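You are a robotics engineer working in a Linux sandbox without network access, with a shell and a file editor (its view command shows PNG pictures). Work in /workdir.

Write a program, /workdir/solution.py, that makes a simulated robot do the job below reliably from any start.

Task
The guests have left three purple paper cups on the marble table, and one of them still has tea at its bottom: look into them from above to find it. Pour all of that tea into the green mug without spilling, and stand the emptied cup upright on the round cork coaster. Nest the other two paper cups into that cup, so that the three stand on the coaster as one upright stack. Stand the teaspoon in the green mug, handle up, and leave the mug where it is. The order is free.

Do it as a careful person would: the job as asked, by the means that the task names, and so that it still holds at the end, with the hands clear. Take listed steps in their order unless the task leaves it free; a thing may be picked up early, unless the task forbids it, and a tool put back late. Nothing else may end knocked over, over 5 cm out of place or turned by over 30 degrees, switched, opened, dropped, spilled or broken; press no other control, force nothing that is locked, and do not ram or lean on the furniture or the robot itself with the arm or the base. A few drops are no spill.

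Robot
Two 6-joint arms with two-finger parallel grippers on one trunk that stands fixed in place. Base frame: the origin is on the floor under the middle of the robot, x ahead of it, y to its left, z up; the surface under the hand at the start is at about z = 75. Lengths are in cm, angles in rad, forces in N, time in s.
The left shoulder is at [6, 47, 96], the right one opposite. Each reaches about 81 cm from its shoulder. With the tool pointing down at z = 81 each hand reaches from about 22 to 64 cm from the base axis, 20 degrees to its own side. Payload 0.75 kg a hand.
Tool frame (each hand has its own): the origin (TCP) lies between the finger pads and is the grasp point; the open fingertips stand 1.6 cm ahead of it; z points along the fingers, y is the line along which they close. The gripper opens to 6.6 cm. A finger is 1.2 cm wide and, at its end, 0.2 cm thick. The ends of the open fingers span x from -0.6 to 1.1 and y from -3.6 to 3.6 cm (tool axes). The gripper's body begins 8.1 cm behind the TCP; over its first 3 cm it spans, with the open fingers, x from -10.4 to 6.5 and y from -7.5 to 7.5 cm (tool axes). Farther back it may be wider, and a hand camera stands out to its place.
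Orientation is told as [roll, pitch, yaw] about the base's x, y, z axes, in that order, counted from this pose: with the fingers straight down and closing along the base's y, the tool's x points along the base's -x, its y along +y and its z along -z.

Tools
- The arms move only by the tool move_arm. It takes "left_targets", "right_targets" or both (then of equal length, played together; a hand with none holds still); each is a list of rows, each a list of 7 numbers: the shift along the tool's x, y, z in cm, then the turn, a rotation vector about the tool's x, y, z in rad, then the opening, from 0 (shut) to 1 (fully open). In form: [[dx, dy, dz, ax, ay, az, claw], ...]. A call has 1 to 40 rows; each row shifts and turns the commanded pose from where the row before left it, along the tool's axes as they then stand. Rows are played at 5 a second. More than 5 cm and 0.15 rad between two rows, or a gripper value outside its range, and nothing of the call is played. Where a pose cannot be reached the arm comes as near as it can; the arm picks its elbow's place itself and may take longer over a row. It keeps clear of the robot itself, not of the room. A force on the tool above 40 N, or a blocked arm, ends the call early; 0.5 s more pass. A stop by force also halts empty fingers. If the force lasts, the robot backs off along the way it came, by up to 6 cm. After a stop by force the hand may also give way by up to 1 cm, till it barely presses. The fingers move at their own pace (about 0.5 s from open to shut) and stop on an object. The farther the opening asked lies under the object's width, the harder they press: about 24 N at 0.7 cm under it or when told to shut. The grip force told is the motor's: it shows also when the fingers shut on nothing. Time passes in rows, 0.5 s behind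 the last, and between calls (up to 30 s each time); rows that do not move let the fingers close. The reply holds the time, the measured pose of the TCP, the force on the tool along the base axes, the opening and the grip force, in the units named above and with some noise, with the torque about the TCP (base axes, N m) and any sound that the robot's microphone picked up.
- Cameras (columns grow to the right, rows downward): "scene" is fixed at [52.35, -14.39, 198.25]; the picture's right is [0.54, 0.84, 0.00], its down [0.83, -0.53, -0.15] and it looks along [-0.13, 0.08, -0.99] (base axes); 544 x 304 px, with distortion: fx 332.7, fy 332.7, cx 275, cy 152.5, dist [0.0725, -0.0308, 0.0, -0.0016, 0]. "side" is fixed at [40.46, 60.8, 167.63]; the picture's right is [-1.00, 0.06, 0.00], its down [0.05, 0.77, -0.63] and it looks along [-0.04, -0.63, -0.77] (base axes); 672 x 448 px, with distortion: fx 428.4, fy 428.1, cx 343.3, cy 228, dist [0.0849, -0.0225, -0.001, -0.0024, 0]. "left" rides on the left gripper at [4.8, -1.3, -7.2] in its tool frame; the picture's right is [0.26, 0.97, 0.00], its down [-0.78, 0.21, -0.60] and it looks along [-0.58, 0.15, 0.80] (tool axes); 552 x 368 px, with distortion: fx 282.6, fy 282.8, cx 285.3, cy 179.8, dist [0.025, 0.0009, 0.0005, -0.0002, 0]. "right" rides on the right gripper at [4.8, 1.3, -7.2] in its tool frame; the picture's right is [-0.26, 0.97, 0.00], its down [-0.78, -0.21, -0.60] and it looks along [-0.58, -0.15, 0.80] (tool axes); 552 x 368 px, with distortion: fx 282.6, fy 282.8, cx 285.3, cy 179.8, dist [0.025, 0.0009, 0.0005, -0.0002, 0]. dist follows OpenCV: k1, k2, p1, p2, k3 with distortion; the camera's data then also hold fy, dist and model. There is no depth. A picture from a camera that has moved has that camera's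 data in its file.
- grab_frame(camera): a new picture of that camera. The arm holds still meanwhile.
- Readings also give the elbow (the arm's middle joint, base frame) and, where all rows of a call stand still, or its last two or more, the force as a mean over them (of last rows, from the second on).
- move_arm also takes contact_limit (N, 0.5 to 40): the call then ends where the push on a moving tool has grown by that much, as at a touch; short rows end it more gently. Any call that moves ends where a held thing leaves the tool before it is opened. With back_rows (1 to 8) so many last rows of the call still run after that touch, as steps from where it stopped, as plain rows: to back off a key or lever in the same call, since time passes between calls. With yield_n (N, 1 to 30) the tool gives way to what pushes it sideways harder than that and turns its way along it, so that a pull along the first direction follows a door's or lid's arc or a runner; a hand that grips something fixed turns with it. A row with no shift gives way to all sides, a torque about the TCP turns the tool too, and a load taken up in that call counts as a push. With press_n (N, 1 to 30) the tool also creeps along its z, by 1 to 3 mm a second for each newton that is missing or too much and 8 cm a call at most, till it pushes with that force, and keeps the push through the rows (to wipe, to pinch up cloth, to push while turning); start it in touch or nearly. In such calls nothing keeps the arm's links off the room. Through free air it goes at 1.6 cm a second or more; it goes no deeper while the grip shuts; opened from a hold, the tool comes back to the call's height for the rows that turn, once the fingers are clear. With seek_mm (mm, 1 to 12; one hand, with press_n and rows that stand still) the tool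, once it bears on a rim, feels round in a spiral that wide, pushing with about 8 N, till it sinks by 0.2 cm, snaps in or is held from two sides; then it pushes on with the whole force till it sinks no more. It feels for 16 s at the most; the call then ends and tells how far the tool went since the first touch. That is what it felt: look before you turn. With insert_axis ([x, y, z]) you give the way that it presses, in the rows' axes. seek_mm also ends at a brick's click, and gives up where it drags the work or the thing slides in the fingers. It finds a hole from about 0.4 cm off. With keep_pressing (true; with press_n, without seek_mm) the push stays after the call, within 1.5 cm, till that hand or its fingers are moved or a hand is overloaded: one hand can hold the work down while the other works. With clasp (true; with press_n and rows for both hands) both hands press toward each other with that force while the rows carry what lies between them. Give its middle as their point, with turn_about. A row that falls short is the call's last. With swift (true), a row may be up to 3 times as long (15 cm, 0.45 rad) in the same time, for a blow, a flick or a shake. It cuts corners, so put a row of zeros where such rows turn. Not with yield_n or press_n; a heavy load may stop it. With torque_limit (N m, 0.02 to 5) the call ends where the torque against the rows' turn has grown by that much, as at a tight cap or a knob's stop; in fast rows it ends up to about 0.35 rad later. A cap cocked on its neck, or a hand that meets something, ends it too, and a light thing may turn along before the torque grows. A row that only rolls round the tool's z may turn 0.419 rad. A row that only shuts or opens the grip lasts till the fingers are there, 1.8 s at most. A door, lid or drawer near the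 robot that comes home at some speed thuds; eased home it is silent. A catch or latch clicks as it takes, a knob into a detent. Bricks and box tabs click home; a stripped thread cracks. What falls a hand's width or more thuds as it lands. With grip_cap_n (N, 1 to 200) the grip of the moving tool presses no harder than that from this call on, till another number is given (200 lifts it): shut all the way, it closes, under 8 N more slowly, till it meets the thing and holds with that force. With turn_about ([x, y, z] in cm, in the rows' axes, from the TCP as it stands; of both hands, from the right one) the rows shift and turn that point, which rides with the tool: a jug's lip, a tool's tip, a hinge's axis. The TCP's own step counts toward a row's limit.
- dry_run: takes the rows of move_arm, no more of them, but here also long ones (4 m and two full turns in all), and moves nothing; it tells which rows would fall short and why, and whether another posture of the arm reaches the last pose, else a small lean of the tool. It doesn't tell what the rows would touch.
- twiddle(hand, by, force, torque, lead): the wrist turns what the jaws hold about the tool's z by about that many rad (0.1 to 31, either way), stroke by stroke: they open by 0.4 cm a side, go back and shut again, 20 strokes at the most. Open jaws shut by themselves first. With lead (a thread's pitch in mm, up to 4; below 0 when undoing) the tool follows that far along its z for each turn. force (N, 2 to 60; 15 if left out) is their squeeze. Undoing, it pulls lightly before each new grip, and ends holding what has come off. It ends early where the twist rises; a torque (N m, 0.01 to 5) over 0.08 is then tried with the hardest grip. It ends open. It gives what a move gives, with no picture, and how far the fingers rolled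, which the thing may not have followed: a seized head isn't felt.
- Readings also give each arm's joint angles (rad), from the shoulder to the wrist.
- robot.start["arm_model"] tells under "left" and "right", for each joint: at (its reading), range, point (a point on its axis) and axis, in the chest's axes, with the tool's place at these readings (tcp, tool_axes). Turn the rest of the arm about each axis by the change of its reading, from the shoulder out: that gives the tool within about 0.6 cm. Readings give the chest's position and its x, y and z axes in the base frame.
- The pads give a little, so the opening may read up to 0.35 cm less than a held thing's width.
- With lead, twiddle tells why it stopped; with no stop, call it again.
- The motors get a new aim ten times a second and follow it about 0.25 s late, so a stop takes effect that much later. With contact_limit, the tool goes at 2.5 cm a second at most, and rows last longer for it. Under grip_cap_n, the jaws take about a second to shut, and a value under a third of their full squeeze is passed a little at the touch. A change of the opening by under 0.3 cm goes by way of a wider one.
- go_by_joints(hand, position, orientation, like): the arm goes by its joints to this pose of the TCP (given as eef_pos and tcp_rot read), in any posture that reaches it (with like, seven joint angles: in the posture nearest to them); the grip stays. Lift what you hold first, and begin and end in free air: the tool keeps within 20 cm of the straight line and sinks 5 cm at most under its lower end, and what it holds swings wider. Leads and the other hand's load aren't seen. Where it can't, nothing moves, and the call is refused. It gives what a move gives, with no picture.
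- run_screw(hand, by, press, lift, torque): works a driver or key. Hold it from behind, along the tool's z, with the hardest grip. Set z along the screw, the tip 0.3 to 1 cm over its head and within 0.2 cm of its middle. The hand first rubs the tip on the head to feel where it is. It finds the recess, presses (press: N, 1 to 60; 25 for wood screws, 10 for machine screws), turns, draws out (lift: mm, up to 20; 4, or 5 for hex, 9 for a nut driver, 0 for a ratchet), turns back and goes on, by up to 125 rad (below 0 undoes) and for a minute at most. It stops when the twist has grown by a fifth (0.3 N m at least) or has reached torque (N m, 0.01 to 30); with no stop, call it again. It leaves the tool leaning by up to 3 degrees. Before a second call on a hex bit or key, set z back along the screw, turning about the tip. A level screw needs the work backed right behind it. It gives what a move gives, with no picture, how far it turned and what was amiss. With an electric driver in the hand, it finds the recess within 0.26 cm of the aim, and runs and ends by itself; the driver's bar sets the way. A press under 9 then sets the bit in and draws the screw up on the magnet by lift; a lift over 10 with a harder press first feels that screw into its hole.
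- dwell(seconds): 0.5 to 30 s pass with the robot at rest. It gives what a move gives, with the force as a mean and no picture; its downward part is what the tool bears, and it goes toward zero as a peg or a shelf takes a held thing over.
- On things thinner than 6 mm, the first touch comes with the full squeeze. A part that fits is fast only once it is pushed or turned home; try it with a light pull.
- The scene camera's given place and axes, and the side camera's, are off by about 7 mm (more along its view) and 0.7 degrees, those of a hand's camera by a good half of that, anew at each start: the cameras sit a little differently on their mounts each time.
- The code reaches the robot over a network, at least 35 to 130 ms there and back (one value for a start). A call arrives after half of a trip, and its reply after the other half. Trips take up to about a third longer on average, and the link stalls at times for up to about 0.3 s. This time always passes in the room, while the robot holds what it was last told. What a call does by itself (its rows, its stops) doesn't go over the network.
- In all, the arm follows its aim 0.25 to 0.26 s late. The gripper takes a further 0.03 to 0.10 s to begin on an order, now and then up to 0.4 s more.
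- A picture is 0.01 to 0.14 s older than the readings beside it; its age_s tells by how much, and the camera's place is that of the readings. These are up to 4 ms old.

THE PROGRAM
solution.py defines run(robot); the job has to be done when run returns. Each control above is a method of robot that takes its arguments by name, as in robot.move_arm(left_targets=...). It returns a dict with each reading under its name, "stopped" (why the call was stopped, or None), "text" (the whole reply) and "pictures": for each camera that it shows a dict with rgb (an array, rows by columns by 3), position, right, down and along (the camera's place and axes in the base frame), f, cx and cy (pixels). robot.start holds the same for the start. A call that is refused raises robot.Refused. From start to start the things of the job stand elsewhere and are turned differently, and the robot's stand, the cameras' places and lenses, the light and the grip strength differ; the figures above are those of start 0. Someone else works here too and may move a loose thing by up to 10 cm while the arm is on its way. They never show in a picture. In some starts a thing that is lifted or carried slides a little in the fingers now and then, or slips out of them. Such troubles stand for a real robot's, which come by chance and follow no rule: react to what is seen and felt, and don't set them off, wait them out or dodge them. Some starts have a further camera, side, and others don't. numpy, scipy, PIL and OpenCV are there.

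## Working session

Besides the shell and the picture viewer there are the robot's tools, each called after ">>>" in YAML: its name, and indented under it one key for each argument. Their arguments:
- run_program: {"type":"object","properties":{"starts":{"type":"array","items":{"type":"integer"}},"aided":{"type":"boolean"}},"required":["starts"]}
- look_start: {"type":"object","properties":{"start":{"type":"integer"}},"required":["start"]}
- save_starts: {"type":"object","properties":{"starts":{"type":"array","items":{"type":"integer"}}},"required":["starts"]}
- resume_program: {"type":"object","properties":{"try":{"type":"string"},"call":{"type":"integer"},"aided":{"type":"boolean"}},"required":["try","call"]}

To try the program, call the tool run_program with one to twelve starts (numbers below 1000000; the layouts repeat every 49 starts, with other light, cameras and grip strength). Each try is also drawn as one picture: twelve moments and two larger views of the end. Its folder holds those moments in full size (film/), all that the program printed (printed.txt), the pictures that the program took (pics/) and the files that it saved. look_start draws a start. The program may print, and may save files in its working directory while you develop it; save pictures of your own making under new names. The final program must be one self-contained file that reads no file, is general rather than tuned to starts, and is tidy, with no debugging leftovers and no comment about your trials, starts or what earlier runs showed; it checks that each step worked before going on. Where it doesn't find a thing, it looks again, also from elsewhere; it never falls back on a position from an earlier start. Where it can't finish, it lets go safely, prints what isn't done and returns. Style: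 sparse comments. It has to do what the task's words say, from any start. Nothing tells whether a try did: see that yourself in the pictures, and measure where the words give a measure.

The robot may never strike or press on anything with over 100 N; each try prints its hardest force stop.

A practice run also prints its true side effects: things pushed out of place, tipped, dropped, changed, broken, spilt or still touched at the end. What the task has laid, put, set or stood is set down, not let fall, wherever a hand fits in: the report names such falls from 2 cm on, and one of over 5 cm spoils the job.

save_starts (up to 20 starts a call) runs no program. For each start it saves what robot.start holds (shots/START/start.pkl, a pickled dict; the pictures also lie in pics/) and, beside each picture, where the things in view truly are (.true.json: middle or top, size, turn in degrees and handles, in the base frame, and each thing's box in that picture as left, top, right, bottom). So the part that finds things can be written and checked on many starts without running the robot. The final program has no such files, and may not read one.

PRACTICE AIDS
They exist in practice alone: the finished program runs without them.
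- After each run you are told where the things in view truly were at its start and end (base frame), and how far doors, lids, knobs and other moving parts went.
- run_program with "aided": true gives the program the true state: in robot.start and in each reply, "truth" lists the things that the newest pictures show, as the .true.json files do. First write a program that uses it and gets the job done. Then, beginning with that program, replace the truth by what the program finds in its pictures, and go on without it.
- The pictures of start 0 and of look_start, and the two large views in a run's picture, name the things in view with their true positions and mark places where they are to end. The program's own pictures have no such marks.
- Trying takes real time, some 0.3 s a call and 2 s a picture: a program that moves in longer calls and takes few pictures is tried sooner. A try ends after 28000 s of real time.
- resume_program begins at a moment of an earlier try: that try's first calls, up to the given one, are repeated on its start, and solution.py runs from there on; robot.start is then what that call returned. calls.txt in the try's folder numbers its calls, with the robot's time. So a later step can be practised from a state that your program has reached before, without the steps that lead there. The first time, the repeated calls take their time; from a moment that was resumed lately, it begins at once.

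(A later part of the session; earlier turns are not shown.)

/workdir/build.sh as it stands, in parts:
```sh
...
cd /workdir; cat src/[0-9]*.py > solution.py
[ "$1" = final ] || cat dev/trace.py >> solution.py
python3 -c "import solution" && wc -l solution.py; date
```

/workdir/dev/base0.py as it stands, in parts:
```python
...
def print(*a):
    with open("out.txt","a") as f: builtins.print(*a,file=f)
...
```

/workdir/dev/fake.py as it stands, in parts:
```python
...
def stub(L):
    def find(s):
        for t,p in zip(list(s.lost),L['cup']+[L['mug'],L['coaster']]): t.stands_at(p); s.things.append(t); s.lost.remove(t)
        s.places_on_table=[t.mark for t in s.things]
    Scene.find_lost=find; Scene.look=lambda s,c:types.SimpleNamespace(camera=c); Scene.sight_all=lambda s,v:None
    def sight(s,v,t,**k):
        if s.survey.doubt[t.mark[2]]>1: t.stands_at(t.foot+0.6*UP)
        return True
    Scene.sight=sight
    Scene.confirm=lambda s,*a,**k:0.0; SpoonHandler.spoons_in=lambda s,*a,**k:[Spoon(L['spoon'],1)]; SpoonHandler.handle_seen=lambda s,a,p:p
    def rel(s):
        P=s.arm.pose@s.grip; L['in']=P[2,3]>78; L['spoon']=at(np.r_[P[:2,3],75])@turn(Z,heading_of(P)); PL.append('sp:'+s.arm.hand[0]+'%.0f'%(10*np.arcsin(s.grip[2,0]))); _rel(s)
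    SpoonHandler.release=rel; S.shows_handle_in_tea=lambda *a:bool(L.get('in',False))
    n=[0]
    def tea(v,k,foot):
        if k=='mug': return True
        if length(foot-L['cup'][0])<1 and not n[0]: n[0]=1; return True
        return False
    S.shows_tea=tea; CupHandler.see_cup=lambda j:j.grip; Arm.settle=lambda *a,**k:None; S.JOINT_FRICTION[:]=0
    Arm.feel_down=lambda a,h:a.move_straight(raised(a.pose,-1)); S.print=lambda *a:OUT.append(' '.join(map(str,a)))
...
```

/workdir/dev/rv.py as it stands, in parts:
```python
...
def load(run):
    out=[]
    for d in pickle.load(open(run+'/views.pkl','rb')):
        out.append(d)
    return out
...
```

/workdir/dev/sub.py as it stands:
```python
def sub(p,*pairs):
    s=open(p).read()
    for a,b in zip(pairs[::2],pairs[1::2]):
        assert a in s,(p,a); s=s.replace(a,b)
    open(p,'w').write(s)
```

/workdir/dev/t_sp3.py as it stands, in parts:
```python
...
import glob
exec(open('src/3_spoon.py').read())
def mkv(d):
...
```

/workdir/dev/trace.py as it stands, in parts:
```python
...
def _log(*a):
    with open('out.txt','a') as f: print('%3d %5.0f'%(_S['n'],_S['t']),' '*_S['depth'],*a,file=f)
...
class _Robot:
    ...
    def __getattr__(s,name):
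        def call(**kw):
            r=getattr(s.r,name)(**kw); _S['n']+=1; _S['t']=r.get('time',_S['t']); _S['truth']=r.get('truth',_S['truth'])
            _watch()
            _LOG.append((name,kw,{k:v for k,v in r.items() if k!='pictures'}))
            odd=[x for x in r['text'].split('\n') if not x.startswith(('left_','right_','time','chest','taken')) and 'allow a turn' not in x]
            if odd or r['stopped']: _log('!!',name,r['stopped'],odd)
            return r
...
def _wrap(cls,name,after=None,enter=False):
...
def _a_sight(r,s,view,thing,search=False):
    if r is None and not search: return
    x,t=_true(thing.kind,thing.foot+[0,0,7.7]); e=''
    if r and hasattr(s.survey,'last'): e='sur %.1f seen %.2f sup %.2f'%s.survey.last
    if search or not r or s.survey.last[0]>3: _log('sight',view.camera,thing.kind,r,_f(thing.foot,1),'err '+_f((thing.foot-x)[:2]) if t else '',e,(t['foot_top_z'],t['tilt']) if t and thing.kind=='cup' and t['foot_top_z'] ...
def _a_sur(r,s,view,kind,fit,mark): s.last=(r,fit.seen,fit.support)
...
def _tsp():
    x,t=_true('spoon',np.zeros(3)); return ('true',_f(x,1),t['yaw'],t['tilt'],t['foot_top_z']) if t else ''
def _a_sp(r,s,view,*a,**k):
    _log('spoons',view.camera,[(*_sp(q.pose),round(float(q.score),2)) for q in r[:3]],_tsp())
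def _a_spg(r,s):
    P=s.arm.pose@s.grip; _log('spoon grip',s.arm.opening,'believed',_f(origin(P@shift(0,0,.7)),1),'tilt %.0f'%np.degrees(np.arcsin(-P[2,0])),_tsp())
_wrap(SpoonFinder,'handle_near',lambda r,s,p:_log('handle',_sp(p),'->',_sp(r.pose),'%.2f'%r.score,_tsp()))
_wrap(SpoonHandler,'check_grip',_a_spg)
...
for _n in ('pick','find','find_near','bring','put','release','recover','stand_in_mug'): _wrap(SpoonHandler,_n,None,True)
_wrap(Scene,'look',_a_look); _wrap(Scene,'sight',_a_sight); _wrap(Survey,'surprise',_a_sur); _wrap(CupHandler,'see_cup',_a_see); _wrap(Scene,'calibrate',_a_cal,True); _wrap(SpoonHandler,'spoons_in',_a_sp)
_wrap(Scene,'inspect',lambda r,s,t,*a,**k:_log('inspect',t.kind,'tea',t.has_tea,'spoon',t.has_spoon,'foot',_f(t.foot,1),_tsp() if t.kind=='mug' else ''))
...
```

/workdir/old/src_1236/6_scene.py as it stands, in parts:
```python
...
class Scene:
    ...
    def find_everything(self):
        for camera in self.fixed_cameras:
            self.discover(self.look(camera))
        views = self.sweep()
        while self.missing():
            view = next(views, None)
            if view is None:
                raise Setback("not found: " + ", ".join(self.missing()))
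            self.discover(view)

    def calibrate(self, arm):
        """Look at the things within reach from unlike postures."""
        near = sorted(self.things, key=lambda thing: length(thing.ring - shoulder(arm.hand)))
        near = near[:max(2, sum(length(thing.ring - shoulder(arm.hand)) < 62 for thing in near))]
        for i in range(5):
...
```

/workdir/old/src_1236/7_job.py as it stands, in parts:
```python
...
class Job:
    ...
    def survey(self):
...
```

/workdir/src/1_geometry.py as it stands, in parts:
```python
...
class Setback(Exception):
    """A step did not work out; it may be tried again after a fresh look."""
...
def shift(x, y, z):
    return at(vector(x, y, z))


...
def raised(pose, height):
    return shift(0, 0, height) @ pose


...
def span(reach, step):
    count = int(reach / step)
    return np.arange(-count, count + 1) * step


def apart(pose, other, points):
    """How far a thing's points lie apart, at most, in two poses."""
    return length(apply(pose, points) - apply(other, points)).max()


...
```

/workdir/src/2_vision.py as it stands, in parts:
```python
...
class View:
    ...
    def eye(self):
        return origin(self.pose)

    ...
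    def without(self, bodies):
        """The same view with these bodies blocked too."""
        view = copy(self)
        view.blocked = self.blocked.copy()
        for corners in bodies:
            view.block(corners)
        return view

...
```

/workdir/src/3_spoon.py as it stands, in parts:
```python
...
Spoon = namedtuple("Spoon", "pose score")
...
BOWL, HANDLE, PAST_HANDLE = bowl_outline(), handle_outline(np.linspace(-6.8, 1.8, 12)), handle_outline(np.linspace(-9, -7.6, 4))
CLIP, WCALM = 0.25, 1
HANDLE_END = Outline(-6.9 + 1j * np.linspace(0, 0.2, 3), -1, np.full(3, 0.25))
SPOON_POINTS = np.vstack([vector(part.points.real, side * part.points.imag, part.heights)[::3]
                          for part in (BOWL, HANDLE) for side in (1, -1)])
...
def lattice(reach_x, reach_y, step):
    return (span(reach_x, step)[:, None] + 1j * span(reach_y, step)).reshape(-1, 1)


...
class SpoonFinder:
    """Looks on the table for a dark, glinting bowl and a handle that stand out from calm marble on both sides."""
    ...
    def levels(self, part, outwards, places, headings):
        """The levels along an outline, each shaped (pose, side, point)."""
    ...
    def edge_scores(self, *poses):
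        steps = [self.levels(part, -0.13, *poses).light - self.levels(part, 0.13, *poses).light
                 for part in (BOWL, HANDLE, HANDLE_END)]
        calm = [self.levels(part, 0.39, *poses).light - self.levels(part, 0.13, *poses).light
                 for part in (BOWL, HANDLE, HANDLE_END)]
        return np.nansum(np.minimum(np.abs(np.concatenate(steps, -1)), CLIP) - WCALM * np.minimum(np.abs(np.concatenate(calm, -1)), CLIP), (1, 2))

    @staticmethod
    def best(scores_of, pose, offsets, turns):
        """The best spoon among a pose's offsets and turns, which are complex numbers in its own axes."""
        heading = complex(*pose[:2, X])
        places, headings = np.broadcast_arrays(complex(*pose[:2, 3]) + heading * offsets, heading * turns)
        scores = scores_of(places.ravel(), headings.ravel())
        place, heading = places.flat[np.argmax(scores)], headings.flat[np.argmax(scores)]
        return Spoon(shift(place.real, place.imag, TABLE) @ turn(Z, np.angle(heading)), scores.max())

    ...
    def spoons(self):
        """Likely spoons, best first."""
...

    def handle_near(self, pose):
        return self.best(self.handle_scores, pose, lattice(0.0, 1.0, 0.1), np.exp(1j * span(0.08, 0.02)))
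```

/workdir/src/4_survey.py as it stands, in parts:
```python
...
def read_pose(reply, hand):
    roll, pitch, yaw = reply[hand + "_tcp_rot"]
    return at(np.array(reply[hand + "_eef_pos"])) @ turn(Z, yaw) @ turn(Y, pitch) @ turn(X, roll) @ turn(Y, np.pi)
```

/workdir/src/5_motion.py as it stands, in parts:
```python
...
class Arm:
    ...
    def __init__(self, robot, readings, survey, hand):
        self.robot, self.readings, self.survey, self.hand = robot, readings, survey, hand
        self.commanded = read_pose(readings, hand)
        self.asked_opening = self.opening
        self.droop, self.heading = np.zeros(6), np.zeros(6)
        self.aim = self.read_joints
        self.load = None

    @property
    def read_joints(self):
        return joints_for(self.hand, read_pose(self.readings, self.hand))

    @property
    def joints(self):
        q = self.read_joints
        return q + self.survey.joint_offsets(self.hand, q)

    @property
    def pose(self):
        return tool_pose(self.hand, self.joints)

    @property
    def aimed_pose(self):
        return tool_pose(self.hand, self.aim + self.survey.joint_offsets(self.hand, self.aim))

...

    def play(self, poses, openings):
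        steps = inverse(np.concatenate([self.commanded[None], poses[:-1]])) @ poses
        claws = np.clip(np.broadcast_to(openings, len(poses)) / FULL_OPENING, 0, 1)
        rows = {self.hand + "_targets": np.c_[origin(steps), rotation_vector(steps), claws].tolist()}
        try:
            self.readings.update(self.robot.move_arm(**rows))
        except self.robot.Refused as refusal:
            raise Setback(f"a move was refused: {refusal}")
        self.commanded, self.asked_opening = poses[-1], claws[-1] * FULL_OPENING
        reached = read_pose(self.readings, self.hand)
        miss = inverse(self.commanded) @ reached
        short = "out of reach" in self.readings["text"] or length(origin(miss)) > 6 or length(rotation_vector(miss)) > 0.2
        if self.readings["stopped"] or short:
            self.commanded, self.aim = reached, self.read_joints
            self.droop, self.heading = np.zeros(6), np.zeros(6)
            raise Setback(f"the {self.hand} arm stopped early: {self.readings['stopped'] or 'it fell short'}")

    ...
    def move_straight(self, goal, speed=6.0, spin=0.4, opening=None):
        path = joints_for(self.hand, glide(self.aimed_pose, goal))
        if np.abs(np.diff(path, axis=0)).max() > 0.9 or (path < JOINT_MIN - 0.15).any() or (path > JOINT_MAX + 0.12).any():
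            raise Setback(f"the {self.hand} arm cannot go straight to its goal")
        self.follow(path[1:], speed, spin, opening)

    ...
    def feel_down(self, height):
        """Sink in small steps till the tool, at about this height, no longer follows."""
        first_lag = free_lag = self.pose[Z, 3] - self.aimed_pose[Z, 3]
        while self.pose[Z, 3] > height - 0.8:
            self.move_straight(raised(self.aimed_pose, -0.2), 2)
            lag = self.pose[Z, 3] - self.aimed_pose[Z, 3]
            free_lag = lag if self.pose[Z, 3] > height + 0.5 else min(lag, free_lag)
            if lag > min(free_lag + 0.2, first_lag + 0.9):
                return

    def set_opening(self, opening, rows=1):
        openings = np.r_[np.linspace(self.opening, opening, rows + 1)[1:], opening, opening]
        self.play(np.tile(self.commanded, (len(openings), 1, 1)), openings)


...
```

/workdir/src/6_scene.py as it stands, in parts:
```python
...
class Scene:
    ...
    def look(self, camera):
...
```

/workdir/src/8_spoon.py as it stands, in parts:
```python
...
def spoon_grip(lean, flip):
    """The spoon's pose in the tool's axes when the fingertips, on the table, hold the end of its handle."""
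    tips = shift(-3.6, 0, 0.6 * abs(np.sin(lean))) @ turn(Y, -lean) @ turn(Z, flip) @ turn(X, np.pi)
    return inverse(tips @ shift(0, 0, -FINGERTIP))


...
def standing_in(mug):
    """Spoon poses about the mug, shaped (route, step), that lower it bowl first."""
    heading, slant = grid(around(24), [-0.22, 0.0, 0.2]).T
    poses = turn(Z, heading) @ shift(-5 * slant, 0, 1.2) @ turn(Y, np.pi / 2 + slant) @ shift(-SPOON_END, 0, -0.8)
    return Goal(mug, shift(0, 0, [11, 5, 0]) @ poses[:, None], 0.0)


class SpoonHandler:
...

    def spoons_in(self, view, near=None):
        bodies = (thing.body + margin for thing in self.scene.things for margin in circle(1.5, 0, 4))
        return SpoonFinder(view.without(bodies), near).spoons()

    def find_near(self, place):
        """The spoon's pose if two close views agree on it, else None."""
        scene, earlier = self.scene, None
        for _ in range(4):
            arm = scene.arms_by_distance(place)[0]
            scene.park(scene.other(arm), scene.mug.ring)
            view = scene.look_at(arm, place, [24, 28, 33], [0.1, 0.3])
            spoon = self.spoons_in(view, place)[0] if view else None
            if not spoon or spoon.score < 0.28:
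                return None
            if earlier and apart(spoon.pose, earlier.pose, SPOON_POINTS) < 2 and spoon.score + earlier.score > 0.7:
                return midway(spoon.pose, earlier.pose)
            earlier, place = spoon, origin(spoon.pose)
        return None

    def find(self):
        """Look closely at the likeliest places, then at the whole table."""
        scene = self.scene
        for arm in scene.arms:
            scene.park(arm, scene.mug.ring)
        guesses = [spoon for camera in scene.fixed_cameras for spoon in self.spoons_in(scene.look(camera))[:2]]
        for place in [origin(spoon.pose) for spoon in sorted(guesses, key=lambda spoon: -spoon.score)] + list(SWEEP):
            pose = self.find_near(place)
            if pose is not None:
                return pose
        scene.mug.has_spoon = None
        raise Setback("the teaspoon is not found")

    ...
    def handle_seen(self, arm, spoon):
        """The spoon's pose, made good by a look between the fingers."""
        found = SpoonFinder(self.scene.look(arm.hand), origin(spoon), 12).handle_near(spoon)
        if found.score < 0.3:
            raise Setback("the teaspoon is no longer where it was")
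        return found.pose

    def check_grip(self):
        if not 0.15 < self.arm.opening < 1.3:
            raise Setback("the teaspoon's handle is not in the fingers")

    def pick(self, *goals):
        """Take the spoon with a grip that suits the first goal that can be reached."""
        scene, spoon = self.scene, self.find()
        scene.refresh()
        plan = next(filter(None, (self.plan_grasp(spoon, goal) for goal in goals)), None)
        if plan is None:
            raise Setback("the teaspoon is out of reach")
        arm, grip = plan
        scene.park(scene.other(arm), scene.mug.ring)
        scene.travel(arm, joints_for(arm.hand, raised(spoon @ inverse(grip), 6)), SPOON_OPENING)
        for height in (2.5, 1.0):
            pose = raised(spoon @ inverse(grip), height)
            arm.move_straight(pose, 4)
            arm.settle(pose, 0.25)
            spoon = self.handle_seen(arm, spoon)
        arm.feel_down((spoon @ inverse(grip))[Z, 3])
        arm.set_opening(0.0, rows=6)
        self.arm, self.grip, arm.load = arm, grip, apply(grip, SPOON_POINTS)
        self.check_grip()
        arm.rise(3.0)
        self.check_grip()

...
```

```bash
cd /workdir && python3 - <<'E'
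import sys; sys.path.insert(0,'dev')
from sub import sub
sub('src/3_spoon.py',
'''        steps = [self.levels(part, -0.13, *poses).light - self.levels(part, 0.13, *poses).light
                 for part in (BOWL, HANDLE, HANDLE_END)]
        calm = [self.levels(part, 0.39, *poses).light - self.levels(part, 0.13, *poses).light
                 for part in (BOWL, HANDLE, HANDLE_END)]
        return np.nansum(np.minimum(np.abs(np.concatenate(steps, -1)), CLIP) - WCALM * np.minimum(np.abs(np.concatenate(calm, -1)), CLIP), (1, 2))
''','''        """How much more the light changes across the outline than just outside it."""
        light = [np.concatenate([self.levels(part, outwards, *poses).light for part in (BOWL, HANDLE, HANDLE_END)], -1)
                 for outwards in (-0.13, 0.13, 0.39)]
        across, outside = np.minimum(np.abs(np.diff(light, axis=0)), 0.4)
        return np.nansum(across - outside, (1, 2))
''',"CLIP, WCALM = 0.25, 1\n","",
'''    def handle_near(self, pose):
        return self.best(self.handle_scores, pose, lattice(0.0, 1.0, 0.1), np.exp(1j * span(0.08, 0.02)))
''','''    def fitted(self, pose):
        """The spoon near a pose, fitted to its edges and scored by its handle."""
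        pose = self.best(self.edge_scores, pose, lattice(2.0, 1.0, 0.1), np.exp(1j * span(0.1, 0.02))).pose
        return Spoon(pose, self.best(self.handle_scores, pose, lattice(0.5, 0.1, 0.1), 1).score)
''')
sub('src/8_spoon.py',
'''            spoon = self.spoons_in(view, place)[0] if view else None
            if not spoon or spoon.score < 0.28:
                return None
''','''            if view is None:
                return None
            finder = self.finder(view, place)
            spoon = finder.spoons()[0]
            if spoon.score < 0.28:
                return None
            spoon = spoon._replace(pose=finder.fitted(spoon.pose).pose)
''',
"apart(spoon.pose, earlier.pose, SPOON_POINTS) < 2 ","apart(spoon.pose, earlier.pose, SPOON_POINTS) < 1.5 ",
'''    def spoons_in(self, view, near=None):''','''    def finder(self, view, near=None):''',
"return SpoonFinder(view.without(bodies), near).spoons()","return SpoonFinder(view.without(bodies), near)",
"self.spoons_in(scene.look(camera))[:2]","self.finder(scene.look(camera)).spoons()[:2]",
".handle_near(spoon)",".fitted(spoon)",
"hold the end of its handle","hold its handle","tips = shift(-3.6, 0,","tips = shift(-2.5, 0,",
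"shift(-5 * slant, 0, 1.2)","shift(-5 * slant, 0, 1.5)",
'''        if not 0.15 < self.arm.opening < 1.3:
            raise Setback("the teaspoon's handle is not in the fingers")
''','''        if not 0.3 < self.arm.opening < 1.3:
            raise Setback("the teaspoon's handle is not in the fingers")
''',
'''        arm.set_opening(0.0, rows=6)
''','''        arm.set_opening(0.0, rows=6)
        if arm.grip_force < 10:
            raise Setback("the grip on the teaspoon is too weak")
''')
sub('src/5_motion.py',
'''        """Sink in small steps till the tool, at about this height, no longer follows."""
        first_lag = free_lag = self.pose[Z, 3] - self.aimed_pose[Z, 3]
        while self.pose[Z, 3] > height - 0.8:
            self.move_straight(raised(self.aimed_pose, -0.2), 2)
            lag = self.pose[Z, 3] - self.aimed_pose[Z, 3]
            free_lag = lag if self.pose[Z, 3] > height + 0.5 else min(lag, free_lag)
            if lag > min(free_lag + 0.2, first_lag + 0.9):
                return
''','''        """Sink in small steps till the tool is borne up at about this height, then stop pressing."""
        while self.pose[Z, 3] > height - 0.8:
            z, push = self.pose[Z, 3], self.upward_push
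            self.move_straight(raised(self.aimed_pose, -0.2), 2)
            if z - self.pose[Z, 3] < 0.1 and self.upward_push > max(push + 2, 9 if z < height + 0.8 else 20):
                break
        self.aim_where_it_is()
        self.play(raised(read_pose(self.readings, self.hand), [0.05]), self.asked_opening)
''',
'''            self.commanded, self.aim = reached, self.read_joints
            self.droop, self.heading = np.zeros(6), np.zeros(6)
''','''            self.commanded = reached
            self.aim_where_it_is()
''',
'''        self.droop, self.heading = np.zeros(6), np.zeros(6)
        self.aim = self.read_joints
        self.load = None
''','''        self.load = None
        self.aim_where_it_is()

    def aim_where_it_is(self):
        self.aim, self.droop, self.heading = self.read_joints, np.zeros(6), np.zeros(6)
''',
'''    def play(self, poses''','''    @property
    def grip_force(self):
        return self.readings[self.hand + "_gripper_force"]

    @property
    def upward_push(self):
        return self.readings[self.hand + "_ft_force"][Z]

    def play(self, poses''')
sub('dev/trace.py',
"def _a_sp(r,s,view,*a,**k):\n    _log('spoons',view.camera,","def _a_sp(r,s):\n    _log('spoons','z%.0f'%s.eye[2],",
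"r[:3]],_tsp())","r[:2]],_tsp())",
"_wrap(SpoonHandler,'spoons_in',_a_sp)","_wrap(SpoonFinder,'spoons',_a_sp)","'handle_near'","'fitted'",
"'time','chest','taken')","'time','chest','taken','stops so far')",
"    if search or not r or s.survey.last[0]>3: _log(","    if (search and 'look_again' not in [x.name for x in _tb.extract_stack()]) or r is False or (r and s.survey.last[0]>3): _log(",
"_log('spoon grip',s.arm.opening,","_log('spoon grip',s.arm.opening,s.arm.grip_force,")
sub('dev/fake.py',"SpoonHandler.spoons_in=lambda s,*a,**k:[Spoon(L['spoon'],1)]","SpoonHandler.finder=lambda s,*a,**k:types.SimpleNamespace(spoons=lambda:[Spoon(L['spoon'],1)],fitted=lambda p:Spoon(p,1))")
E
./build.sh; (python3 dev/fake.py 0 1 2 3 4 5 6 7 8 9 > /tmp/f1 & python3 dev/fake.py 10 11 12 13 14 15 16 17 18 19 > /tmp/f2; wait; cat /tmp/f1 /tmp/f2 | cut -c1-110)
```

```text
1833 solution.py
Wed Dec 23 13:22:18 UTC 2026
0 All done. mu:r0 co:l0 cu:l0 cu:l2 sp:r4 sim 314 calls 102 cpu 7 [39.8 -1.3] [ 40. -20.]
1 All done. mu:l0 cu:l0 cu:l0 sp:r4 sim 303 calls 91 cpu 6 [38.3 18.8] [43. -1.]
2 All done. mu:l0 cu:l0 cu:l0 sp:r4 sim 303 calls 94 cpu 8 [31.3 15.8] [35.  3.]
3 All done. mu:l0 cu:l0 cu:l0 sp:r6 sim 300 calls 93 cpu 8 [32.7 16.2] [37.  1.]
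4 All done. mu:l0 cu:l0 cu:l0 sp:r4 sim 298 calls 92 cpu 8 [37.  17.7] [36. -2.]
5 All done. mu:l0 cu:l0 cu:l0 sp:r4 sim 320 calls 94 cpu 6 [36.1  7.9] [ 25. -10.]
6 All done. mu:r4 co:l0 cu:l0 cu:l0 sp:r6 sim 317 calls 102 cpu 7 [39.9  9.8] [43. -9.]
7 All done. mu:r0 co:l0 cu:l0 cu:l0 sp:r1 sim 320 calls 103 cpu 8 [40.9 -5. ] [ 31. -25.]
8 All done. mu:l2 cu:l0 cu:l2 sp:r4 sim 276 calls 90 cpu 7 [42.3 22.5] [49. -2.]
9 All done. mu:- cu:l4 mu:r2 co:l0 cu:l0 cu:l4 sp:r1 sim 343 calls 113 cpu 9 [46.4 11.2] [ 46. -15.]
10 All done. mu:r2 co:l0 cu:l2 cu:l0 sp:r4 sim 307 calls 102 cpu 8 [44.8  2.2] [ 37. -19.]
11 All done. mu:l2 cu:l0 cu:l0 sp:r1 sim 291 calls 91 cpu 6 [29.9 14. ] [46. -2.]
12 All done. mu:l0 cu:l0 cu:l0 sp:r1 sim 317 calls 93 cpu 6 [42.  22.8] [49.  7.]
13 All done. mu:r4 co:l0 cu:l4 cu:l0 sp:r4 sim 314 calls 102 cpu 6 [43.4  7.5] [47. -9.]
14 All done. mu:r0 co:l0 cu:l0 cu:l0 sp:r6 sim 360 calls 108 cpu 8 [31.   4.4] [ 25. -15.]
15 All done. mu:l0 cu:l0 cu:l0 sp:r3 sim 288 calls 91 cpu 8 [40.4 13.9] [ 31. -11.]
16 All done. mu:l0 cu:l0 cu:l4 sp:r1 sim 306 calls 92 cpu 7 [40.3 20.1] [43.  8.]
17 All done. mu:l2 cu:l0 cu:l0 sp:r6 sim 306 calls 91 cpu 7 [37.9 20.6] [38. -6.]
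18 All done. mu:r4 co:l0 cu:l0 cu:l0 sp:r1 sim 327 calls 102 cpu 7 [32.6 12.2] [ 38. -14.]
19 All done. mu:r5 co:l0 cu:l0 cu:l0 sp:r3 sp:r4 sim 366 calls 120 cpu 8 [50.2  3.1] [ 43. -20.]
```

>>> run_program:
  starts: [5,11,12,13,14,15,16,17,18,19,56,57]
  aided: true

```text
start 5: the program ran to its end; ended at 659 s after 317 calls; force stops 0; side effects: none; picture: runs/010_start5/film.png
truly, at the start (base frame, cm): used paper cup middle [36.1, 7.9, 82.7], turned 20.0 degrees; mug middle [25.3, -11.6, 79.7], turned -85.0 degrees; coaster top [28.4, 25.0, 75.6], turned 25.0 degrees; used paper cup middle [61.7, 21.6, 82.7], turned 37.0 degrees; used paper cup middle [41.3, 40.2, 82.7], turned 104.0 degrees; cup far top [61.7, 21.6, 75.9], turned 37.0 degrees; teaspoon middle [44.8, -47.5, 75.7], turned -74.0 degrees; mug green top [25.1, -9.8, 75.7], turned -85.0 degrees; coaster middle [28.4, 25.0, 75.3], turned 25.0 degrees
truly, at the end (base frame, cm): used paper cup middle [28.7, 24.9, 83.3], turned 41.0 degrees; mug middle [25.3, -11.6, 79.7], turned -85.0 degrees; coaster top [28.4, 25.0, 75.6], turned 25.0 degrees; used paper cup middle [28.7, 24.9, 84.7], turned 77.0 degrees; cup near top [28.7, 24.9, 76.5], turned 41.0 degrees; used paper cup middle [28.7, 24.9, 86.0], turned 5.0 degrees; cup right top [28.7, 24.9, 77.8], turned 77.0 degrees; teaspoon middle [23.4, -8.0, 82.3], turned -49.0 degrees; mug green top [25.1, -9.8, 75.7], turned -85.0 degrees
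Setback: the grip on the teaspoon is too weak
Setback: the grip on the teaspoon is too weak
Setback: the grip on the teaspoon is too weak
Setback: the grip on the teaspoon is too weak
All done.

start 11: the program ran to its end; ended at 641 s after 343 calls; force stops 0; side effects: none; picture: runs/010_start11/film.png
truly, at the start (base frame, cm): used paper cup middle [29.9, 14.0, 82.7], turned 148.0 degrees; mug middle [45.2, -3.4, 79.7], turned -128.0 degrees; coaster top [34.8, 31.7, 75.6], turned 104.0 degrees; used paper cup middle [51.8, 26.8, 82.7], turned 46.0 degrees; used paper cup middle [43.6, 46.6, 82.7], turned 118.0 degrees; teaspoon middle [28.0, -39.1, 75.7], turned -71.0 degrees; mug green top [46.3, -2.0, 75.7], turned -128.0 degrees; coaster middle [34.8, 31.7, 75.3], turned 104.0 degrees
truly, at the end (base frame, cm): used paper cup middle [34.9, 31.3, 83.3], turned -165.0 degrees; mug middle [45.2, -3.4, 79.7], turned -128.0 degrees; coaster top [34.9, 31.7, 75.6], turned 104.0 degrees; used paper cup middle [34.9, 31.3, 84.7], turned 105.0 degrees; cup near top [34.9, 31.3, 76.5], turned -165.0 degrees; used paper cup middle [34.9, 31.3, 86.3], turned 46.0 degrees; cup right top [34.9, 31.3, 77.8], turned 105.0 degrees; teaspoon middle [28.7, -38.7, 75.7], turned -70.0 degrees; mug green top [46.3, -2.0, 75.7], turned -128.0 degrees; coaster middle [34.9, 31.7, 75.3], turned 104.0 degrees
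Setback: the grip on the teaspoon is too weak
Setback: the grip on the teaspoon is too weak
Setback: the grip on the teaspoon is too weak
Setback: the grip on the teaspoon is too weak
Setback: the grip on the teaspoon is too weak
Setback: the grip on the teaspoon is too weak
Not done: standing the teaspoon in the mug

start 12: the program ran to its end; ended at 509 s after 286 calls; force stops 0; side effects: none; picture: runs/010_start12/film.png
truly, at the start (base frame, cm): used paper cup middle [42.0, 22.8, 82.7], turned -87.0 degrees; mug middle [50.1, 8.8, 79.7], turned 61.0 degrees; coaster top [43.1, 43.3, 75.6], turned -128.0 degrees; used paper cup middle [63.5, 38.8, 82.7], turned 28.0 degrees; used paper cup middle [48.0, 61.0, 82.7], turned -30.0 degrees; cup far top [63.5, 38.8, 75.9], turned 28.0 degrees; teaspoon middle [47.5, -43.8, 75.7], turned -4.0 degrees; mug green top [49.2, 7.2, 75.7], turned 61.0 degrees
truly, at the end (base frame, cm): used paper cup middle [42.7, 43.7, 83.3], turned -62.0 degrees; mug middle [50.1, 8.8, 79.7], turned 61.0 degrees; coaster top [43.1, 43.3, 75.6], turned -128.0 degrees; used paper cup middle [42.7, 43.7, 84.7], turned -44.0 degrees; cup near top [42.7, 43.7, 76.5], turned -62.0 degrees; used paper cup middle [42.7, 43.7, 86.0], turned 28.0 degrees; cup right top [42.7, 43.7, 77.8], turned -44.0 degrees; teaspoon middle [49.6, 9.0, 81.9], turned -103.0 degrees; mug green top [49.2, 7.2, 75.7], turned 61.0 degrees; coaster middle [43.1, 43.3, 75.3], turned -128.0 degrees
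Setback: the grip on the teaspoon is too weak
Setback: the grip on the teaspoon is too weak
Setback: the grip on the teaspoon is too weak
All done.

start 13: the program ran to its end; ended at 488 s after 273 calls; force stops 0; side effects: none; picture: runs/010_start13/film.png
truly, at the start (base frame, cm): used paper cup middle [43.4, 7.5, 82.7], turned 30.0 degrees; mug middle [48.8, -7.9, 79.7], turned 35.0 degrees; coaster top [45.4, 21.6, 75.6], turned -2.0 degrees; used paper cup middle [63.9, 18.2, 82.7], turned -7.0 degrees; used paper cup middle [48.4, 41.9, 82.7], turned 126.0 degrees; cup far top [63.9, 18.2, 75.9], turned -7.0 degrees; teaspoon middle [44.9, -46.1, 75.7], turned -79.0 degrees; mug green top [47.3, -8.9, 75.7], turned 35.0 degrees; coaster middle [45.4, 21.6, 75.3], turned -2.0 degrees
truly, at the end (base frame, cm): used paper cup middle [45.2, 21.9, 83.3], turned 87.0 degrees; mug middle [48.8, -7.9, 79.7], turned 35.0 degrees; coaster top [45.4, 21.6, 75.6], turned -2.0 degrees; used paper cup middle [45.2, 21.9, 84.9], turned -6.0 degrees; cup near top [45.2, 21.9, 76.5], turned 87.0 degrees; used paper cup middle [45.2, 21.9, 86.5], turned 99.0 degrees; cup far top [45.2, 21.9, 78.0], turned -6.0 degrees; teaspoon middle [47.0, -6.5, 82.2], turned -90.0 degrees; mug green top [47.3, -8.9, 75.7], turned 35.0 degrees
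Setback: the grip on the teaspoon is too weak
Setback: the teaspoon's handle is not in the fingers
All done.

start 14: the program ran to its end; ended at 431 s after 219 calls; force stops 0; side effects: none; picture: runs/010_start14/film.png
truly, at the start (base frame, cm): used paper cup middle [31.0, 4.4, 82.7], turned 121.0 degrees; mug middle [26.8, -14.1, 79.7], turned 23.0 degrees; coaster top [25.7, 22.8, 75.6], turned -1.0 degrees; used paper cup middle [54.4, 22.3, 82.7], turned -74.0 degrees; cup near top [31.0, 4.4, 75.9], turned 121.0 degrees; used paper cup middle [41.2, 29.9, 82.7], turned -1.0 degrees; cup far top [54.4, 22.3, 75.9], turned -74.0 degrees; teaspoon middle [30.9, -49.1, 75.7], turned -86.0 degrees; mug green top [25.2, -14.8, 75.7], turned 23.0 degrees; coaster middle [25.7, 22.8, 75.3], turned -1.0 degrees
truly, at the end (base frame, cm): used paper cup middle [25.4, 22.9, 83.3], turned 168.0 degrees; mug middle [26.8, -14.1, 79.7], turned 23.0 degrees; coaster top [25.7, 22.8, 75.6], turned -2.0 degrees; used paper cup middle [25.4, 22.9, 84.7], turned -13.0 degrees; cup near top [25.4, 22.9, 76.5], turned 168.0 degrees; used paper cup middle [25.4, 22.9, 86.0], turned -120.0 degrees; cup right top [25.4, 22.9, 77.8], turned -13.0 degrees; teaspoon middle [24.0, -12.6, 82.3], turned -52.0 degrees; mug green top [25.2, -14.8, 75.7], turned 23.0 degrees
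All done.

start 15: the program ran to its end; ended at 410 s after 222 calls; force stops 0; side effects: none; picture: runs/010_start15/film.png
truly, at the start (base frame, cm): used paper cup middle [40.4, 13.9, 82.7], turned -146.0 degrees; mug middle [31.8, -9.5, 79.7], turned 58.0 degrees; coaster top [40.8, 38.4, 75.6], turned -86.0 degrees; used paper cup middle [61.8, 28.6, 82.7], turned -22.0 degrees; used paper cup middle [42.7, 54.0, 82.7], turned -122.0 degrees; cup far top [61.8, 28.6, 75.9], turned -22.0 degrees; teaspoon middle [39.6, -31.6, 75.7], turned -69.0 degrees; mug green top [30.9, -11.0, 75.7], turned 58.0 degrees; coaster middle [40.8, 38.4, 75.3], turned -86.0 degrees
truly, at the end (base frame, cm): used paper cup middle [40.9, 38.3, 83.3], turned -96.0 degrees; mug middle [31.9, -9.5, 79.7], turned 58.0 degrees; coaster top [40.8, 38.4, 75.6], turned -86.0 degrees; used paper cup middle [40.9, 38.3, 84.6], turned -150.0 degrees; cup near top [40.9, 38.3, 76.5], turned -96.0 degrees; used paper cup middle [40.9, 38.3, 85.9], turned -23.0 degrees; cup right top [40.9, 38.3, 77.8], turned -150.0 degrees; teaspoon middle [29.7, -9.7, 81.9], turned -45.0 degrees; mug green top [30.9, -11.0, 75.7], turned 58.0 degrees; coaster middle [40.8, 38.4, 75.3], turned -86.0 degrees
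Setback: the grip on the teaspoon is too weak
All done.

start 16: the program ran to its end; ended at 791 s after 402 calls; force stops 0; side effects: cup far tipped; cup right tipped; cup near tipped; picture: runs/010_start16/film.png
truly, at the start (base frame, cm): used paper cup middle [40.3, 20.1, 82.7], turned 87.0 degrees; mug middle [41.8, 5.9, 79.7], turned -115.0 degrees; coaster top [32.5, 34.3, 75.6], turned 18.0 degrees; used paper cup middle [67.1, 28.7, 82.7], turned -65.0 degrees; used paper cup middle [49.7, 42.4, 82.7], turned 153.0 degrees; cup far top [67.1, 28.7, 75.9], turned -65.0 degrees; teaspoon middle [49.1, -47.2, 75.7], turned -28.0 degrees; mug green top [42.6, 7.5, 75.7], turned -115.0 degrees; coaster middle [32.5, 34.3, 75.3], turned 18.0 degrees
truly, at the end (base frame, cm): used paper cup middle [28.5, 46.9, 78.6], turned -143.0 degrees; mug middle [41.8, 5.9, 79.7], turned -115.0 degrees; coaster top [32.7, 34.1, 75.6], turned 17.0 degrees; used paper cup middle [27.4, 48.3, 78.8], turned -140.0 degrees; cup near top [32.7, 41.5, 78.0], turned -143.0 degrees; used paper cup middle [26.4, 49.6, 78.9], turned 32.0 degrees; cup right top [31.6, 42.9, 78.1], turned -140.0 degrees; teaspoon middle [42.6, 9.4, 81.9], turned -87.0 degrees; mug green top [42.6, 7.5, 75.7], turned -115.0 degrees; coaster middle [32.7, 34.1, 75.3], turned 17.0 degrees
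Setback: the cup is no longer where it was
Setback: not found standing: cup, cup
Setback: not found standing: cup, cup
Setback: not found standing: cup, cup
Setback: not found standing: cup, cup
Setback: not found standing: cup, cup
Not done: standing the emptied cup on the coaster; nesting the other two cups

start 17: the program ran to its end; ended at 692 s after 368 calls; force stops 0; side effects: none; picture: runs/010_start17/film.png
truly, at the start (base frame, cm): used paper cup middle [37.9, 20.6, 82.7], turned 35.0 degrees; mug middle [39.2, -5.0, 79.7], turned 27.0 degrees; coaster top [33.7, 37.2, 75.6], turned 158.0 degrees; used paper cup middle [60.2, 34.2, 82.7], turned 22.0 degrees; used paper cup middle [45.2, 56.2, 82.7], turned -179.0 degrees; teaspoon middle [41.4, -40.4, 75.7], turned 176.0 degrees; mug green top [37.6, -5.8, 75.7], turned 27.0 degrees; coaster middle [33.7, 37.2, 75.3], turned 158.0 degrees
truly, at the end (base frame, cm): used paper cup middle [33.9, 36.9, 83.3], turned 104.0 degrees; mug middle [39.2, -5.0, 79.7], turned 28.0 degrees; coaster top [33.7, 37.2, 75.6], turned 158.0 degrees; used paper cup middle [33.9, 36.9, 85.1], turned 151.0 degrees; cup near top [33.9, 36.9, 76.5], turned 104.0 degrees; used paper cup middle [33.9, 36.9, 86.5], turned 22.0 degrees; cup right top [33.9, 36.9, 78.2], turned 151.0 degrees; teaspoon middle [41.8, -41.2, 75.7], turned 175.0 degrees; mug green top [37.6, -5.8, 75.7], turned 28.0 degrees; coaster middle [33.7, 37.2, 75.3], turned 158.0 degrees
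Setback: the teaspoon's handle is not in the fingers
Setback: the right arm stopped early: stopped in row 8 (right hand): the held thing left the tool; the commanded pose is now the measured one
Setback: the grip on the teaspoon is too weak
Setback: the grip on the teaspoon is too weak
Setback: the grip on the teaspoon is too weak
Setback: the grip on the teaspoon is too weak
Not done: standing the teaspoon in the mug

start 18: the program ran to its end; ended at 623 s after 345 calls; force stops 0; side effects: none; picture: runs/010_start18/film.png
truly, at the start (base frame, cm): used paper cup middle [32.6, 12.2, 82.7], turned 159.0 degrees; mug middle [36.5, -12.6, 79.7], turned 127.0 degrees; coaster top [29.0, 25.5, 75.6], turned -90.0 degrees; used paper cup middle [56.3, 23.9, 82.7], turned 52.0 degrees; used paper cup middle [37.8, 38.9, 82.7], turned 140.0 degrees; teaspoon middle [29.6, -43.2, 75.7], turned -57.0 degrees; mug green top [37.6, -14.0, 75.7], turned 127.0 degrees; coaster middle [29.0, 25.5, 75.3], turned -90.0 degrees
truly, at the end (base frame, cm): used paper cup middle [29.3, 25.5, 83.3], turned -169.0 degrees; mug middle [36.5, -12.6, 79.7], turned 127.0 degrees; coaster top [29.0, 25.5, 75.6], turned -90.0 degrees; used paper cup middle [29.3, 25.5, 84.9], turned 122.0 degrees; cup near top [29.3, 25.5, 76.5], turned -169.0 degrees; used paper cup middle [29.3, 25.5, 86.7], turned 22.0 degrees; cup right top [29.3, 25.5, 78.1], turned 122.0 degrees; teaspoon middle [30.0, -43.0, 75.7], turned -56.0 degrees; mug green top [37.6, -14.0, 75.7], turned 127.0 degrees
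Setback: the teaspoon is no longer where it was
Setback: the teaspoon is no longer where it was
Setback: the grip on the teaspoon is too weak
Setback: the grip on the teaspoon is too weak
Setback: the grip on the teaspoon is too weak
Setback: the grip on the teaspoon is too weak
Not done: standing the teaspoon in the mug

start 19: the program ran to its end; ended at 724 s after 425 calls; force stops 0; side effects: none; picture: runs/010_start19/film.png
truly, at the start (base frame, cm): used paper cup middle [50.2, 3.1, 82.7], turned -148.0 degrees; mug middle [42.2, -18.1, 79.7], turned 101.0 degrees; coaster top [39.1, 32.5, 75.6], turned -144.0 degrees; used paper cup middle [59.9, 26.3, 82.7], turned -161.0 degrees; used paper cup middle [55.6, 42.2, 82.7], turned -18.0 degrees; cup far top [59.9, 26.3, 75.9], turned -161.0 degrees; teaspoon middle [51.2, -52.7, 75.7], turned -177.0 degrees; mug green top [42.5, -19.8, 75.7], turned 101.0 degrees; coaster middle [39.1, 32.5, 75.3], turned -144.0 degrees
truly, at the end (base frame, cm): used paper cup middle [39.1, 32.8, 83.3], turned -114.0 degrees; mug middle [42.2, -18.1, 79.7], turned 101.0 degrees; coaster top [39.1, 32.5, 75.6], turned -144.0 degrees; used paper cup middle [39.1, 32.7, 85.1], turned -35.0 degrees; cup near top [39.1, 32.8, 76.5], turned -114.0 degrees; used paper cup middle [39.1, 32.8, 86.5], turned -161.0 degrees; cup right top [39.1, 32.7, 78.3], turned -35.0 degrees; teaspoon middle [51.7, -53.4, 75.7], turned -178.0 degrees; mug green top [42.5, -19.8, 75.7], turned 101.0 degrees; coaster middle [39.1, 32.5, 75.3], turned -144.0 degrees
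Setback: the mug has been moved
Setback: the grip on the teaspoon is too weak
Setback: the grip on the teaspoon is too weak
Setback: the grip on the teaspoon is too weak
Setback: the grip on the teaspoon is too weak
Setback: the grip on the teaspoon is too weak
Setback: the grip on the teaspoon is too weak
Not done: standing the teaspoon in the mug

start 56: the program ran to its end; ended at 412 s after 236 calls; force stops 0; side effects: none; picture: runs/010_start56/film.png
truly, at the start (base frame, cm): used paper cup middle [40.9, -5.0, 82.7], turned 65.0 degrees; mug middle [29.2, -25.9, 79.7], turned -139.0 degrees; coaster top [30.4, 15.8, 75.6], turned 31.0 degrees; used paper cup middle [54.0, 11.2, 82.7], turned 115.0 degrees; used paper cup middle [49.4, 30.0, 82.7], turned 5.0 degrees; cup far top [54.0, 11.2, 75.9], turned 115.0 degrees; teaspoon middle [35.3, -54.6, 75.7], turned -48.0 degrees; mug green top [30.6, -24.7, 75.7], turned -139.0 degrees; coaster middle [30.4, 15.8, 75.3], turned 31.0 degrees
truly, at the end (base frame, cm): used paper cup middle [30.2, 15.3, 83.3], turned 78.0 degrees; mug middle [29.2, -25.9, 79.7], turned -139.0 degrees; coaster top [30.4, 15.8, 75.6], turned 31.0 degrees; used paper cup middle [30.2, 15.3, 85.0], turned -26.0 degrees; cup near top [30.2, 15.3, 76.5], turned 78.0 degrees; used paper cup middle [30.2, 15.3, 86.3], turned 100.0 degrees; cup right top [30.2, 15.3, 78.2], turned -26.0 degrees; teaspoon middle [29.8, -22.9, 82.0], turned -58.0 degrees; mug green top [30.6, -24.7, 75.7], turned -139.0 degrees
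All done.

start 57: the program ran to its end; ended at 385 s after 223 calls; force stops 0; side effects: none; picture: runs/010_start57/film.png
truly, at the start (base frame, cm): used paper cup middle [42.3, 22.5, 82.7], turned -69.0 degrees; mug middle [49.6, -4.1, 79.7], turned -81.0 degrees; coaster top [51.6, 39.3, 75.6], turned -97.0 degrees; used paper cup middle [66.3, 28.1, 82.7], turned 149.0 degrees; used paper cup middle [54.7, 52.8, 82.7], turned 125.0 degrees; cup far top [66.3, 28.1, 75.9], turned 149.0 degrees; teaspoon middle [55.1, -42.2, 75.7], turned -52.0 degrees; mug green top [49.3, -2.3, 75.7], turned -81.0 degrees
truly, at the end (base frame, cm): used paper cup middle [51.0, 39.1, 83.3], turned -50.0 degrees; mug middle [49.6, -4.1, 79.7], turned -81.0 degrees; coaster top [51.6, 39.3, 75.6], turned -97.0 degrees; used paper cup middle [51.0, 39.1, 84.7], turned 111.0 degrees; cup near top [51.0, 39.1, 76.5], turned -50.0 degrees; used paper cup middle [51.0, 39.1, 86.0], turned 165.0 degrees; cup right top [51.0, 39.1, 77.8], turned 111.0 degrees; teaspoon middle [49.7, 0.1, 82.2], turned -98.0 degrees; mug green top [49.3, -2.3, 75.7], turned -81.0 degrees
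All done.
```

```bash
cd /workdir; cat > dev/t_grip.py <<'E'
import pickle,numpy as np,sys,glob,re
for run in sorted(glob.glob('runs/%s_*'%sys.argv[1])):
    L=pickle.load(open(run+'/log.pkl','rb'))
    for line in open(run+'/out.txt'):
        if 'feel_down want' in line:
            i=int(line.split()[0]); h='right' if 'right_targets' in L[i][1] else 'left'; a,b,c=L[i-1][2],L[i][2],L[i+1][2]
            sp=[(t['tilt'],t['foot_top_z']) for t in c['truth'] if t['name']=='teaspoon']
            print(run[-7:],i,' '.join(line.split()[3:7]),'z',a[h+'_eef_pos'][2],b[h+'_eef_pos'][2],c[h+'_eef_pos'][2],'Fz',a[h+'_ft_force'][2],b[h+'_ft_force'][2],c[h+'_ft_force'][2],'open',c[h+'_opening'],c[h+'_gripper_force'],'dt %.1f'%(c['time']-b['time']),*sp)
E
python3 dev/t_grip.py 010
```

```text
start11 203 want 76.65 at 76.88 z 76.76 76.76 76.81 Fz 10.7 1.0 0.6 open 0.74 5.1 dt 7.4 (2, [74.9, 76.5])
start11 228 want 76.65 at 76.89 z 76.75 76.76 76.8 Fz 10.6 0.1 0.6 open 0.74 5.1 dt 7.2 (0, [75.0, 76.5])
start11 254 want 76.65 at 76.87 z 76.73 76.74 76.78 Fz 18.3 2.4 -0.5 open 0.71 6.6 dt 7.2 (1, [75.0, 76.5])
start11 280 want 76.65 at 76.92 z 76.74 76.79 76.82 Fz 18.2 2.4 0.6 open 0.74 5.0 dt 7.1 (7, [74.8, 76.6])
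start11 305 want 76.65 at 76.90 z 76.73 76.77 76.83 Fz 11.5 2.3 3.2 open 0.76 5.7 dt 7.3 (5, [74.9, 76.6])
start11 332 want 76.65 at 76.90 z 76.76 76.77 76.77 Fz 15.1 1.6 0.1 open 0.74 6.2 dt 7.3 (2, [74.9, 76.5])
start12 175 want 76.65 at 76.53 z 76.63 76.64 76.66 Fz 11.7 0.9 0.4 open 0.78 4.6 dt 7.1 (0, [75.0, 76.4])
start12 203 want 76.65 at 76.61 z 76.63 76.72 76.72 Fz 12.8 1.0 3.1 open 0.78 3.8 dt 7.1 (5, [74.9, 76.5])
start12 231 want 76.65 at 76.56 z 76.63 76.66 76.64 Fz 12.4 2.6 1.9 open 0.76 4.9 dt 7.1 (3, [74.9, 76.5])
start12 259 want 76.65 at 76.63 z 76.62 76.73 76.7 Fz 12.7 2.7 3.5 open 0.68 23.0 dt 2.6 (2, [75.0, 76.5])
start13 194 want 76.71 at 77.07 z 76.79 76.79 76.8 Fz 11.3 3.4 0.1 open 0.73 7.0 dt 7.9 (2, [74.9, 76.5])
start13 220 want 76.71 at 77.08 z 76.79 76.8 76.78 Fz 10.9 2.6 0.7 open 0.66 25.9 dt 2.6 (1, [75.0, 76.5])
start13 252 want 76.71 at 77.07 z 76.78 76.79 76.77 Fz 12.9 3.6 0.5 open 0.66 25.1 dt 2.8 (1, [75.0, 76.5])
start14 197 want 76.68 at 77.10 z 77.17 77.18 77.2 Fz 23.6 -1.0 3.0 open 0.62 24.4 dt 2.6 (13, [74.7, 76.8])
start15 170 want 76.70 at 76.84 z 76.71 76.73 76.76 Fz 12.3 2.9 3.5 open 0.78 4.9 dt 7.4 (4, [74.9, 76.5])
start15 199 want 76.70 at 76.86 z 76.74 76.74 76.76 Fz 12.7 1.9 2.6 open 0.78 23.4 dt 2.6 (7, [74.8, 76.6])
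start16 381 want 76.65 at 76.55 z 76.62 76.63 76.64 Fz 12.8 0.2 1.5 open 0.73 18.0 dt 2.6 (0, [75.0, 76.4])
start17 183 want 76.68 at 76.71 z 76.7 76.71 76.74 Fz 10.7 3.9 4.2 open 0.64 26.5 dt 2.5 (3, [74.9, 76.5])
start17 219 want 76.68 at 76.77 z 76.72 76.74 76.78 Fz 10.6 0.2 -0.1 open 0.64 26.1 dt 2.6 (0, [75.0, 76.4])
start17 261 want 76.68 at 76.76 z 76.72 76.71 76.71 Fz 11.6 6.4 5.0 open 0.8 3.6 dt 7.2 (2, [74.9, 76.5])
start17 294 want 76.68 at 76.78 z 76.72 76.71 76.74 Fz 9.1 4.2 2.6 open 0.8 7.0 dt 7.3 (4, [74.9, 76.5])
start17 325 want 76.68 at 76.81 z 76.71 76.72 76.72 Fz 11.6 3.3 2.4 open 0.8 7.4 dt 7.0 (6, [74.9, 76.6])
start17 355 want 76.68 at 76.80 z 76.73 76.72 76.73 Fz 10.5 5.9 4.8 open 0.72 5.0 dt 7.3 (14, [74.6, 76.8])
start18 241 want 76.65 at 76.82 z 76.68 76.7 76.74 Fz 22.9 -3.0 0.6 open 0.76 5.3 dt 7.4 (1, [75.0, 76.5])
start18 270 want 76.65 at 76.84 z 76.7 76.72 76.74 Fz 21.8 -4.3 -0.4 open 0.76 5.4 dt 7.6 (4, [74.9, 76.6])
start18 302 want 76.65 at 76.81 z 76.69 76.69 76.72 Fz 23.3 -7.3 0.4 open 0.73 6.4 dt 7.7 (4, [74.9, 76.6])
start18 332 want 76.65 at 76.83 z 76.69 76.7 76.72 Fz 18.7 -2.3 -0.6 open 0.73 7.3 dt 7.4 (5, [74.9, 76.6])
start19 219 want 76.70 at 76.81 z 76.71 76.71 76.7 Fz 9.4 8.2 6.0 open 0.75 4.4 dt 7.9 (1, [75.0, 76.4])
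start19 254 want 76.70 at 76.82 z 76.7 76.71 76.72 Fz 11.5 9.1 5.1 open 0.7 4.8 dt 6.9 (17, [74.6, 76.9])
start19 288 want 76.70 at 76.82 z 76.71 76.71 76.72 Fz 9.4 10.4 6.8 open 0.72 4.2 dt 6.9 (18, [74.5, 76.9])
start19 328 want 76.70 at 76.82 z 76.71 76.7 76.72 Fz 10.7 9.7 6.7 open 0.72 5.3 dt 7.9 (18, [74.6, 76.9])
start19 367 want 76.70 at 76.83 z 76.72 76.72 76.74 Fz 13.4 9.1 5.4 open 0.7 4.1 dt 7.0 (18, [74.6, 76.9])
start19 412 want 76.70 at 76.82 z 76.73 76.7 76.7 Fz 11.5 5.6 6.5 open 0.7 4.8 dt 18.4 (13, [74.7, 76.8])
_start5 173 want 76.71 at 77.08 z 77.21 77.21 77.18 Fz 9.1 5.4 4.6 open 0.73 5.4 dt 7.4 (1, [75.0, 76.5])
_start5 204 want 76.71 at 77.07 z 77.2 77.19 77.17 Fz 10.6 4.0 0.7 open 0.73 5.6 dt 7.2 (0, [75.0, 76.4])
_start5 235 want 76.71 at 77.06 z 77.17 77.17 77.15 Fz 10.9 -1.9 -0.2 open 0.73 4.8 dt 7.4 (3, [74.9, 76.5])
_start5 265 want 76.71 at 77.06 z 77.18 77.17 77.15 Fz 11.2 -1.4 0.8 open 0.73 6.9 dt 7.2 (0, [75.0, 76.5])
_start5 295 want 76.71 at 77.03 z 77.15 77.15 77.15 Fz 13.5 -0.3 -0.6 open 0.66 24.9 dt 2.8 (1, [75.0, 76.5])
start56 216 want 76.65 at 76.92 z 76.72 76.74 76.72 Fz 20.1 8.8 7.4 open 0.67 16.1 dt 2.4 (0, [75.0, 76.4])
start57 199 want 76.71 at 76.80 z 77.04 77.07 77.11 Fz 10.3 1.7 2.9 open 0.7 26.5 dt 2.6 (1, [75.0, 76.5])
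```

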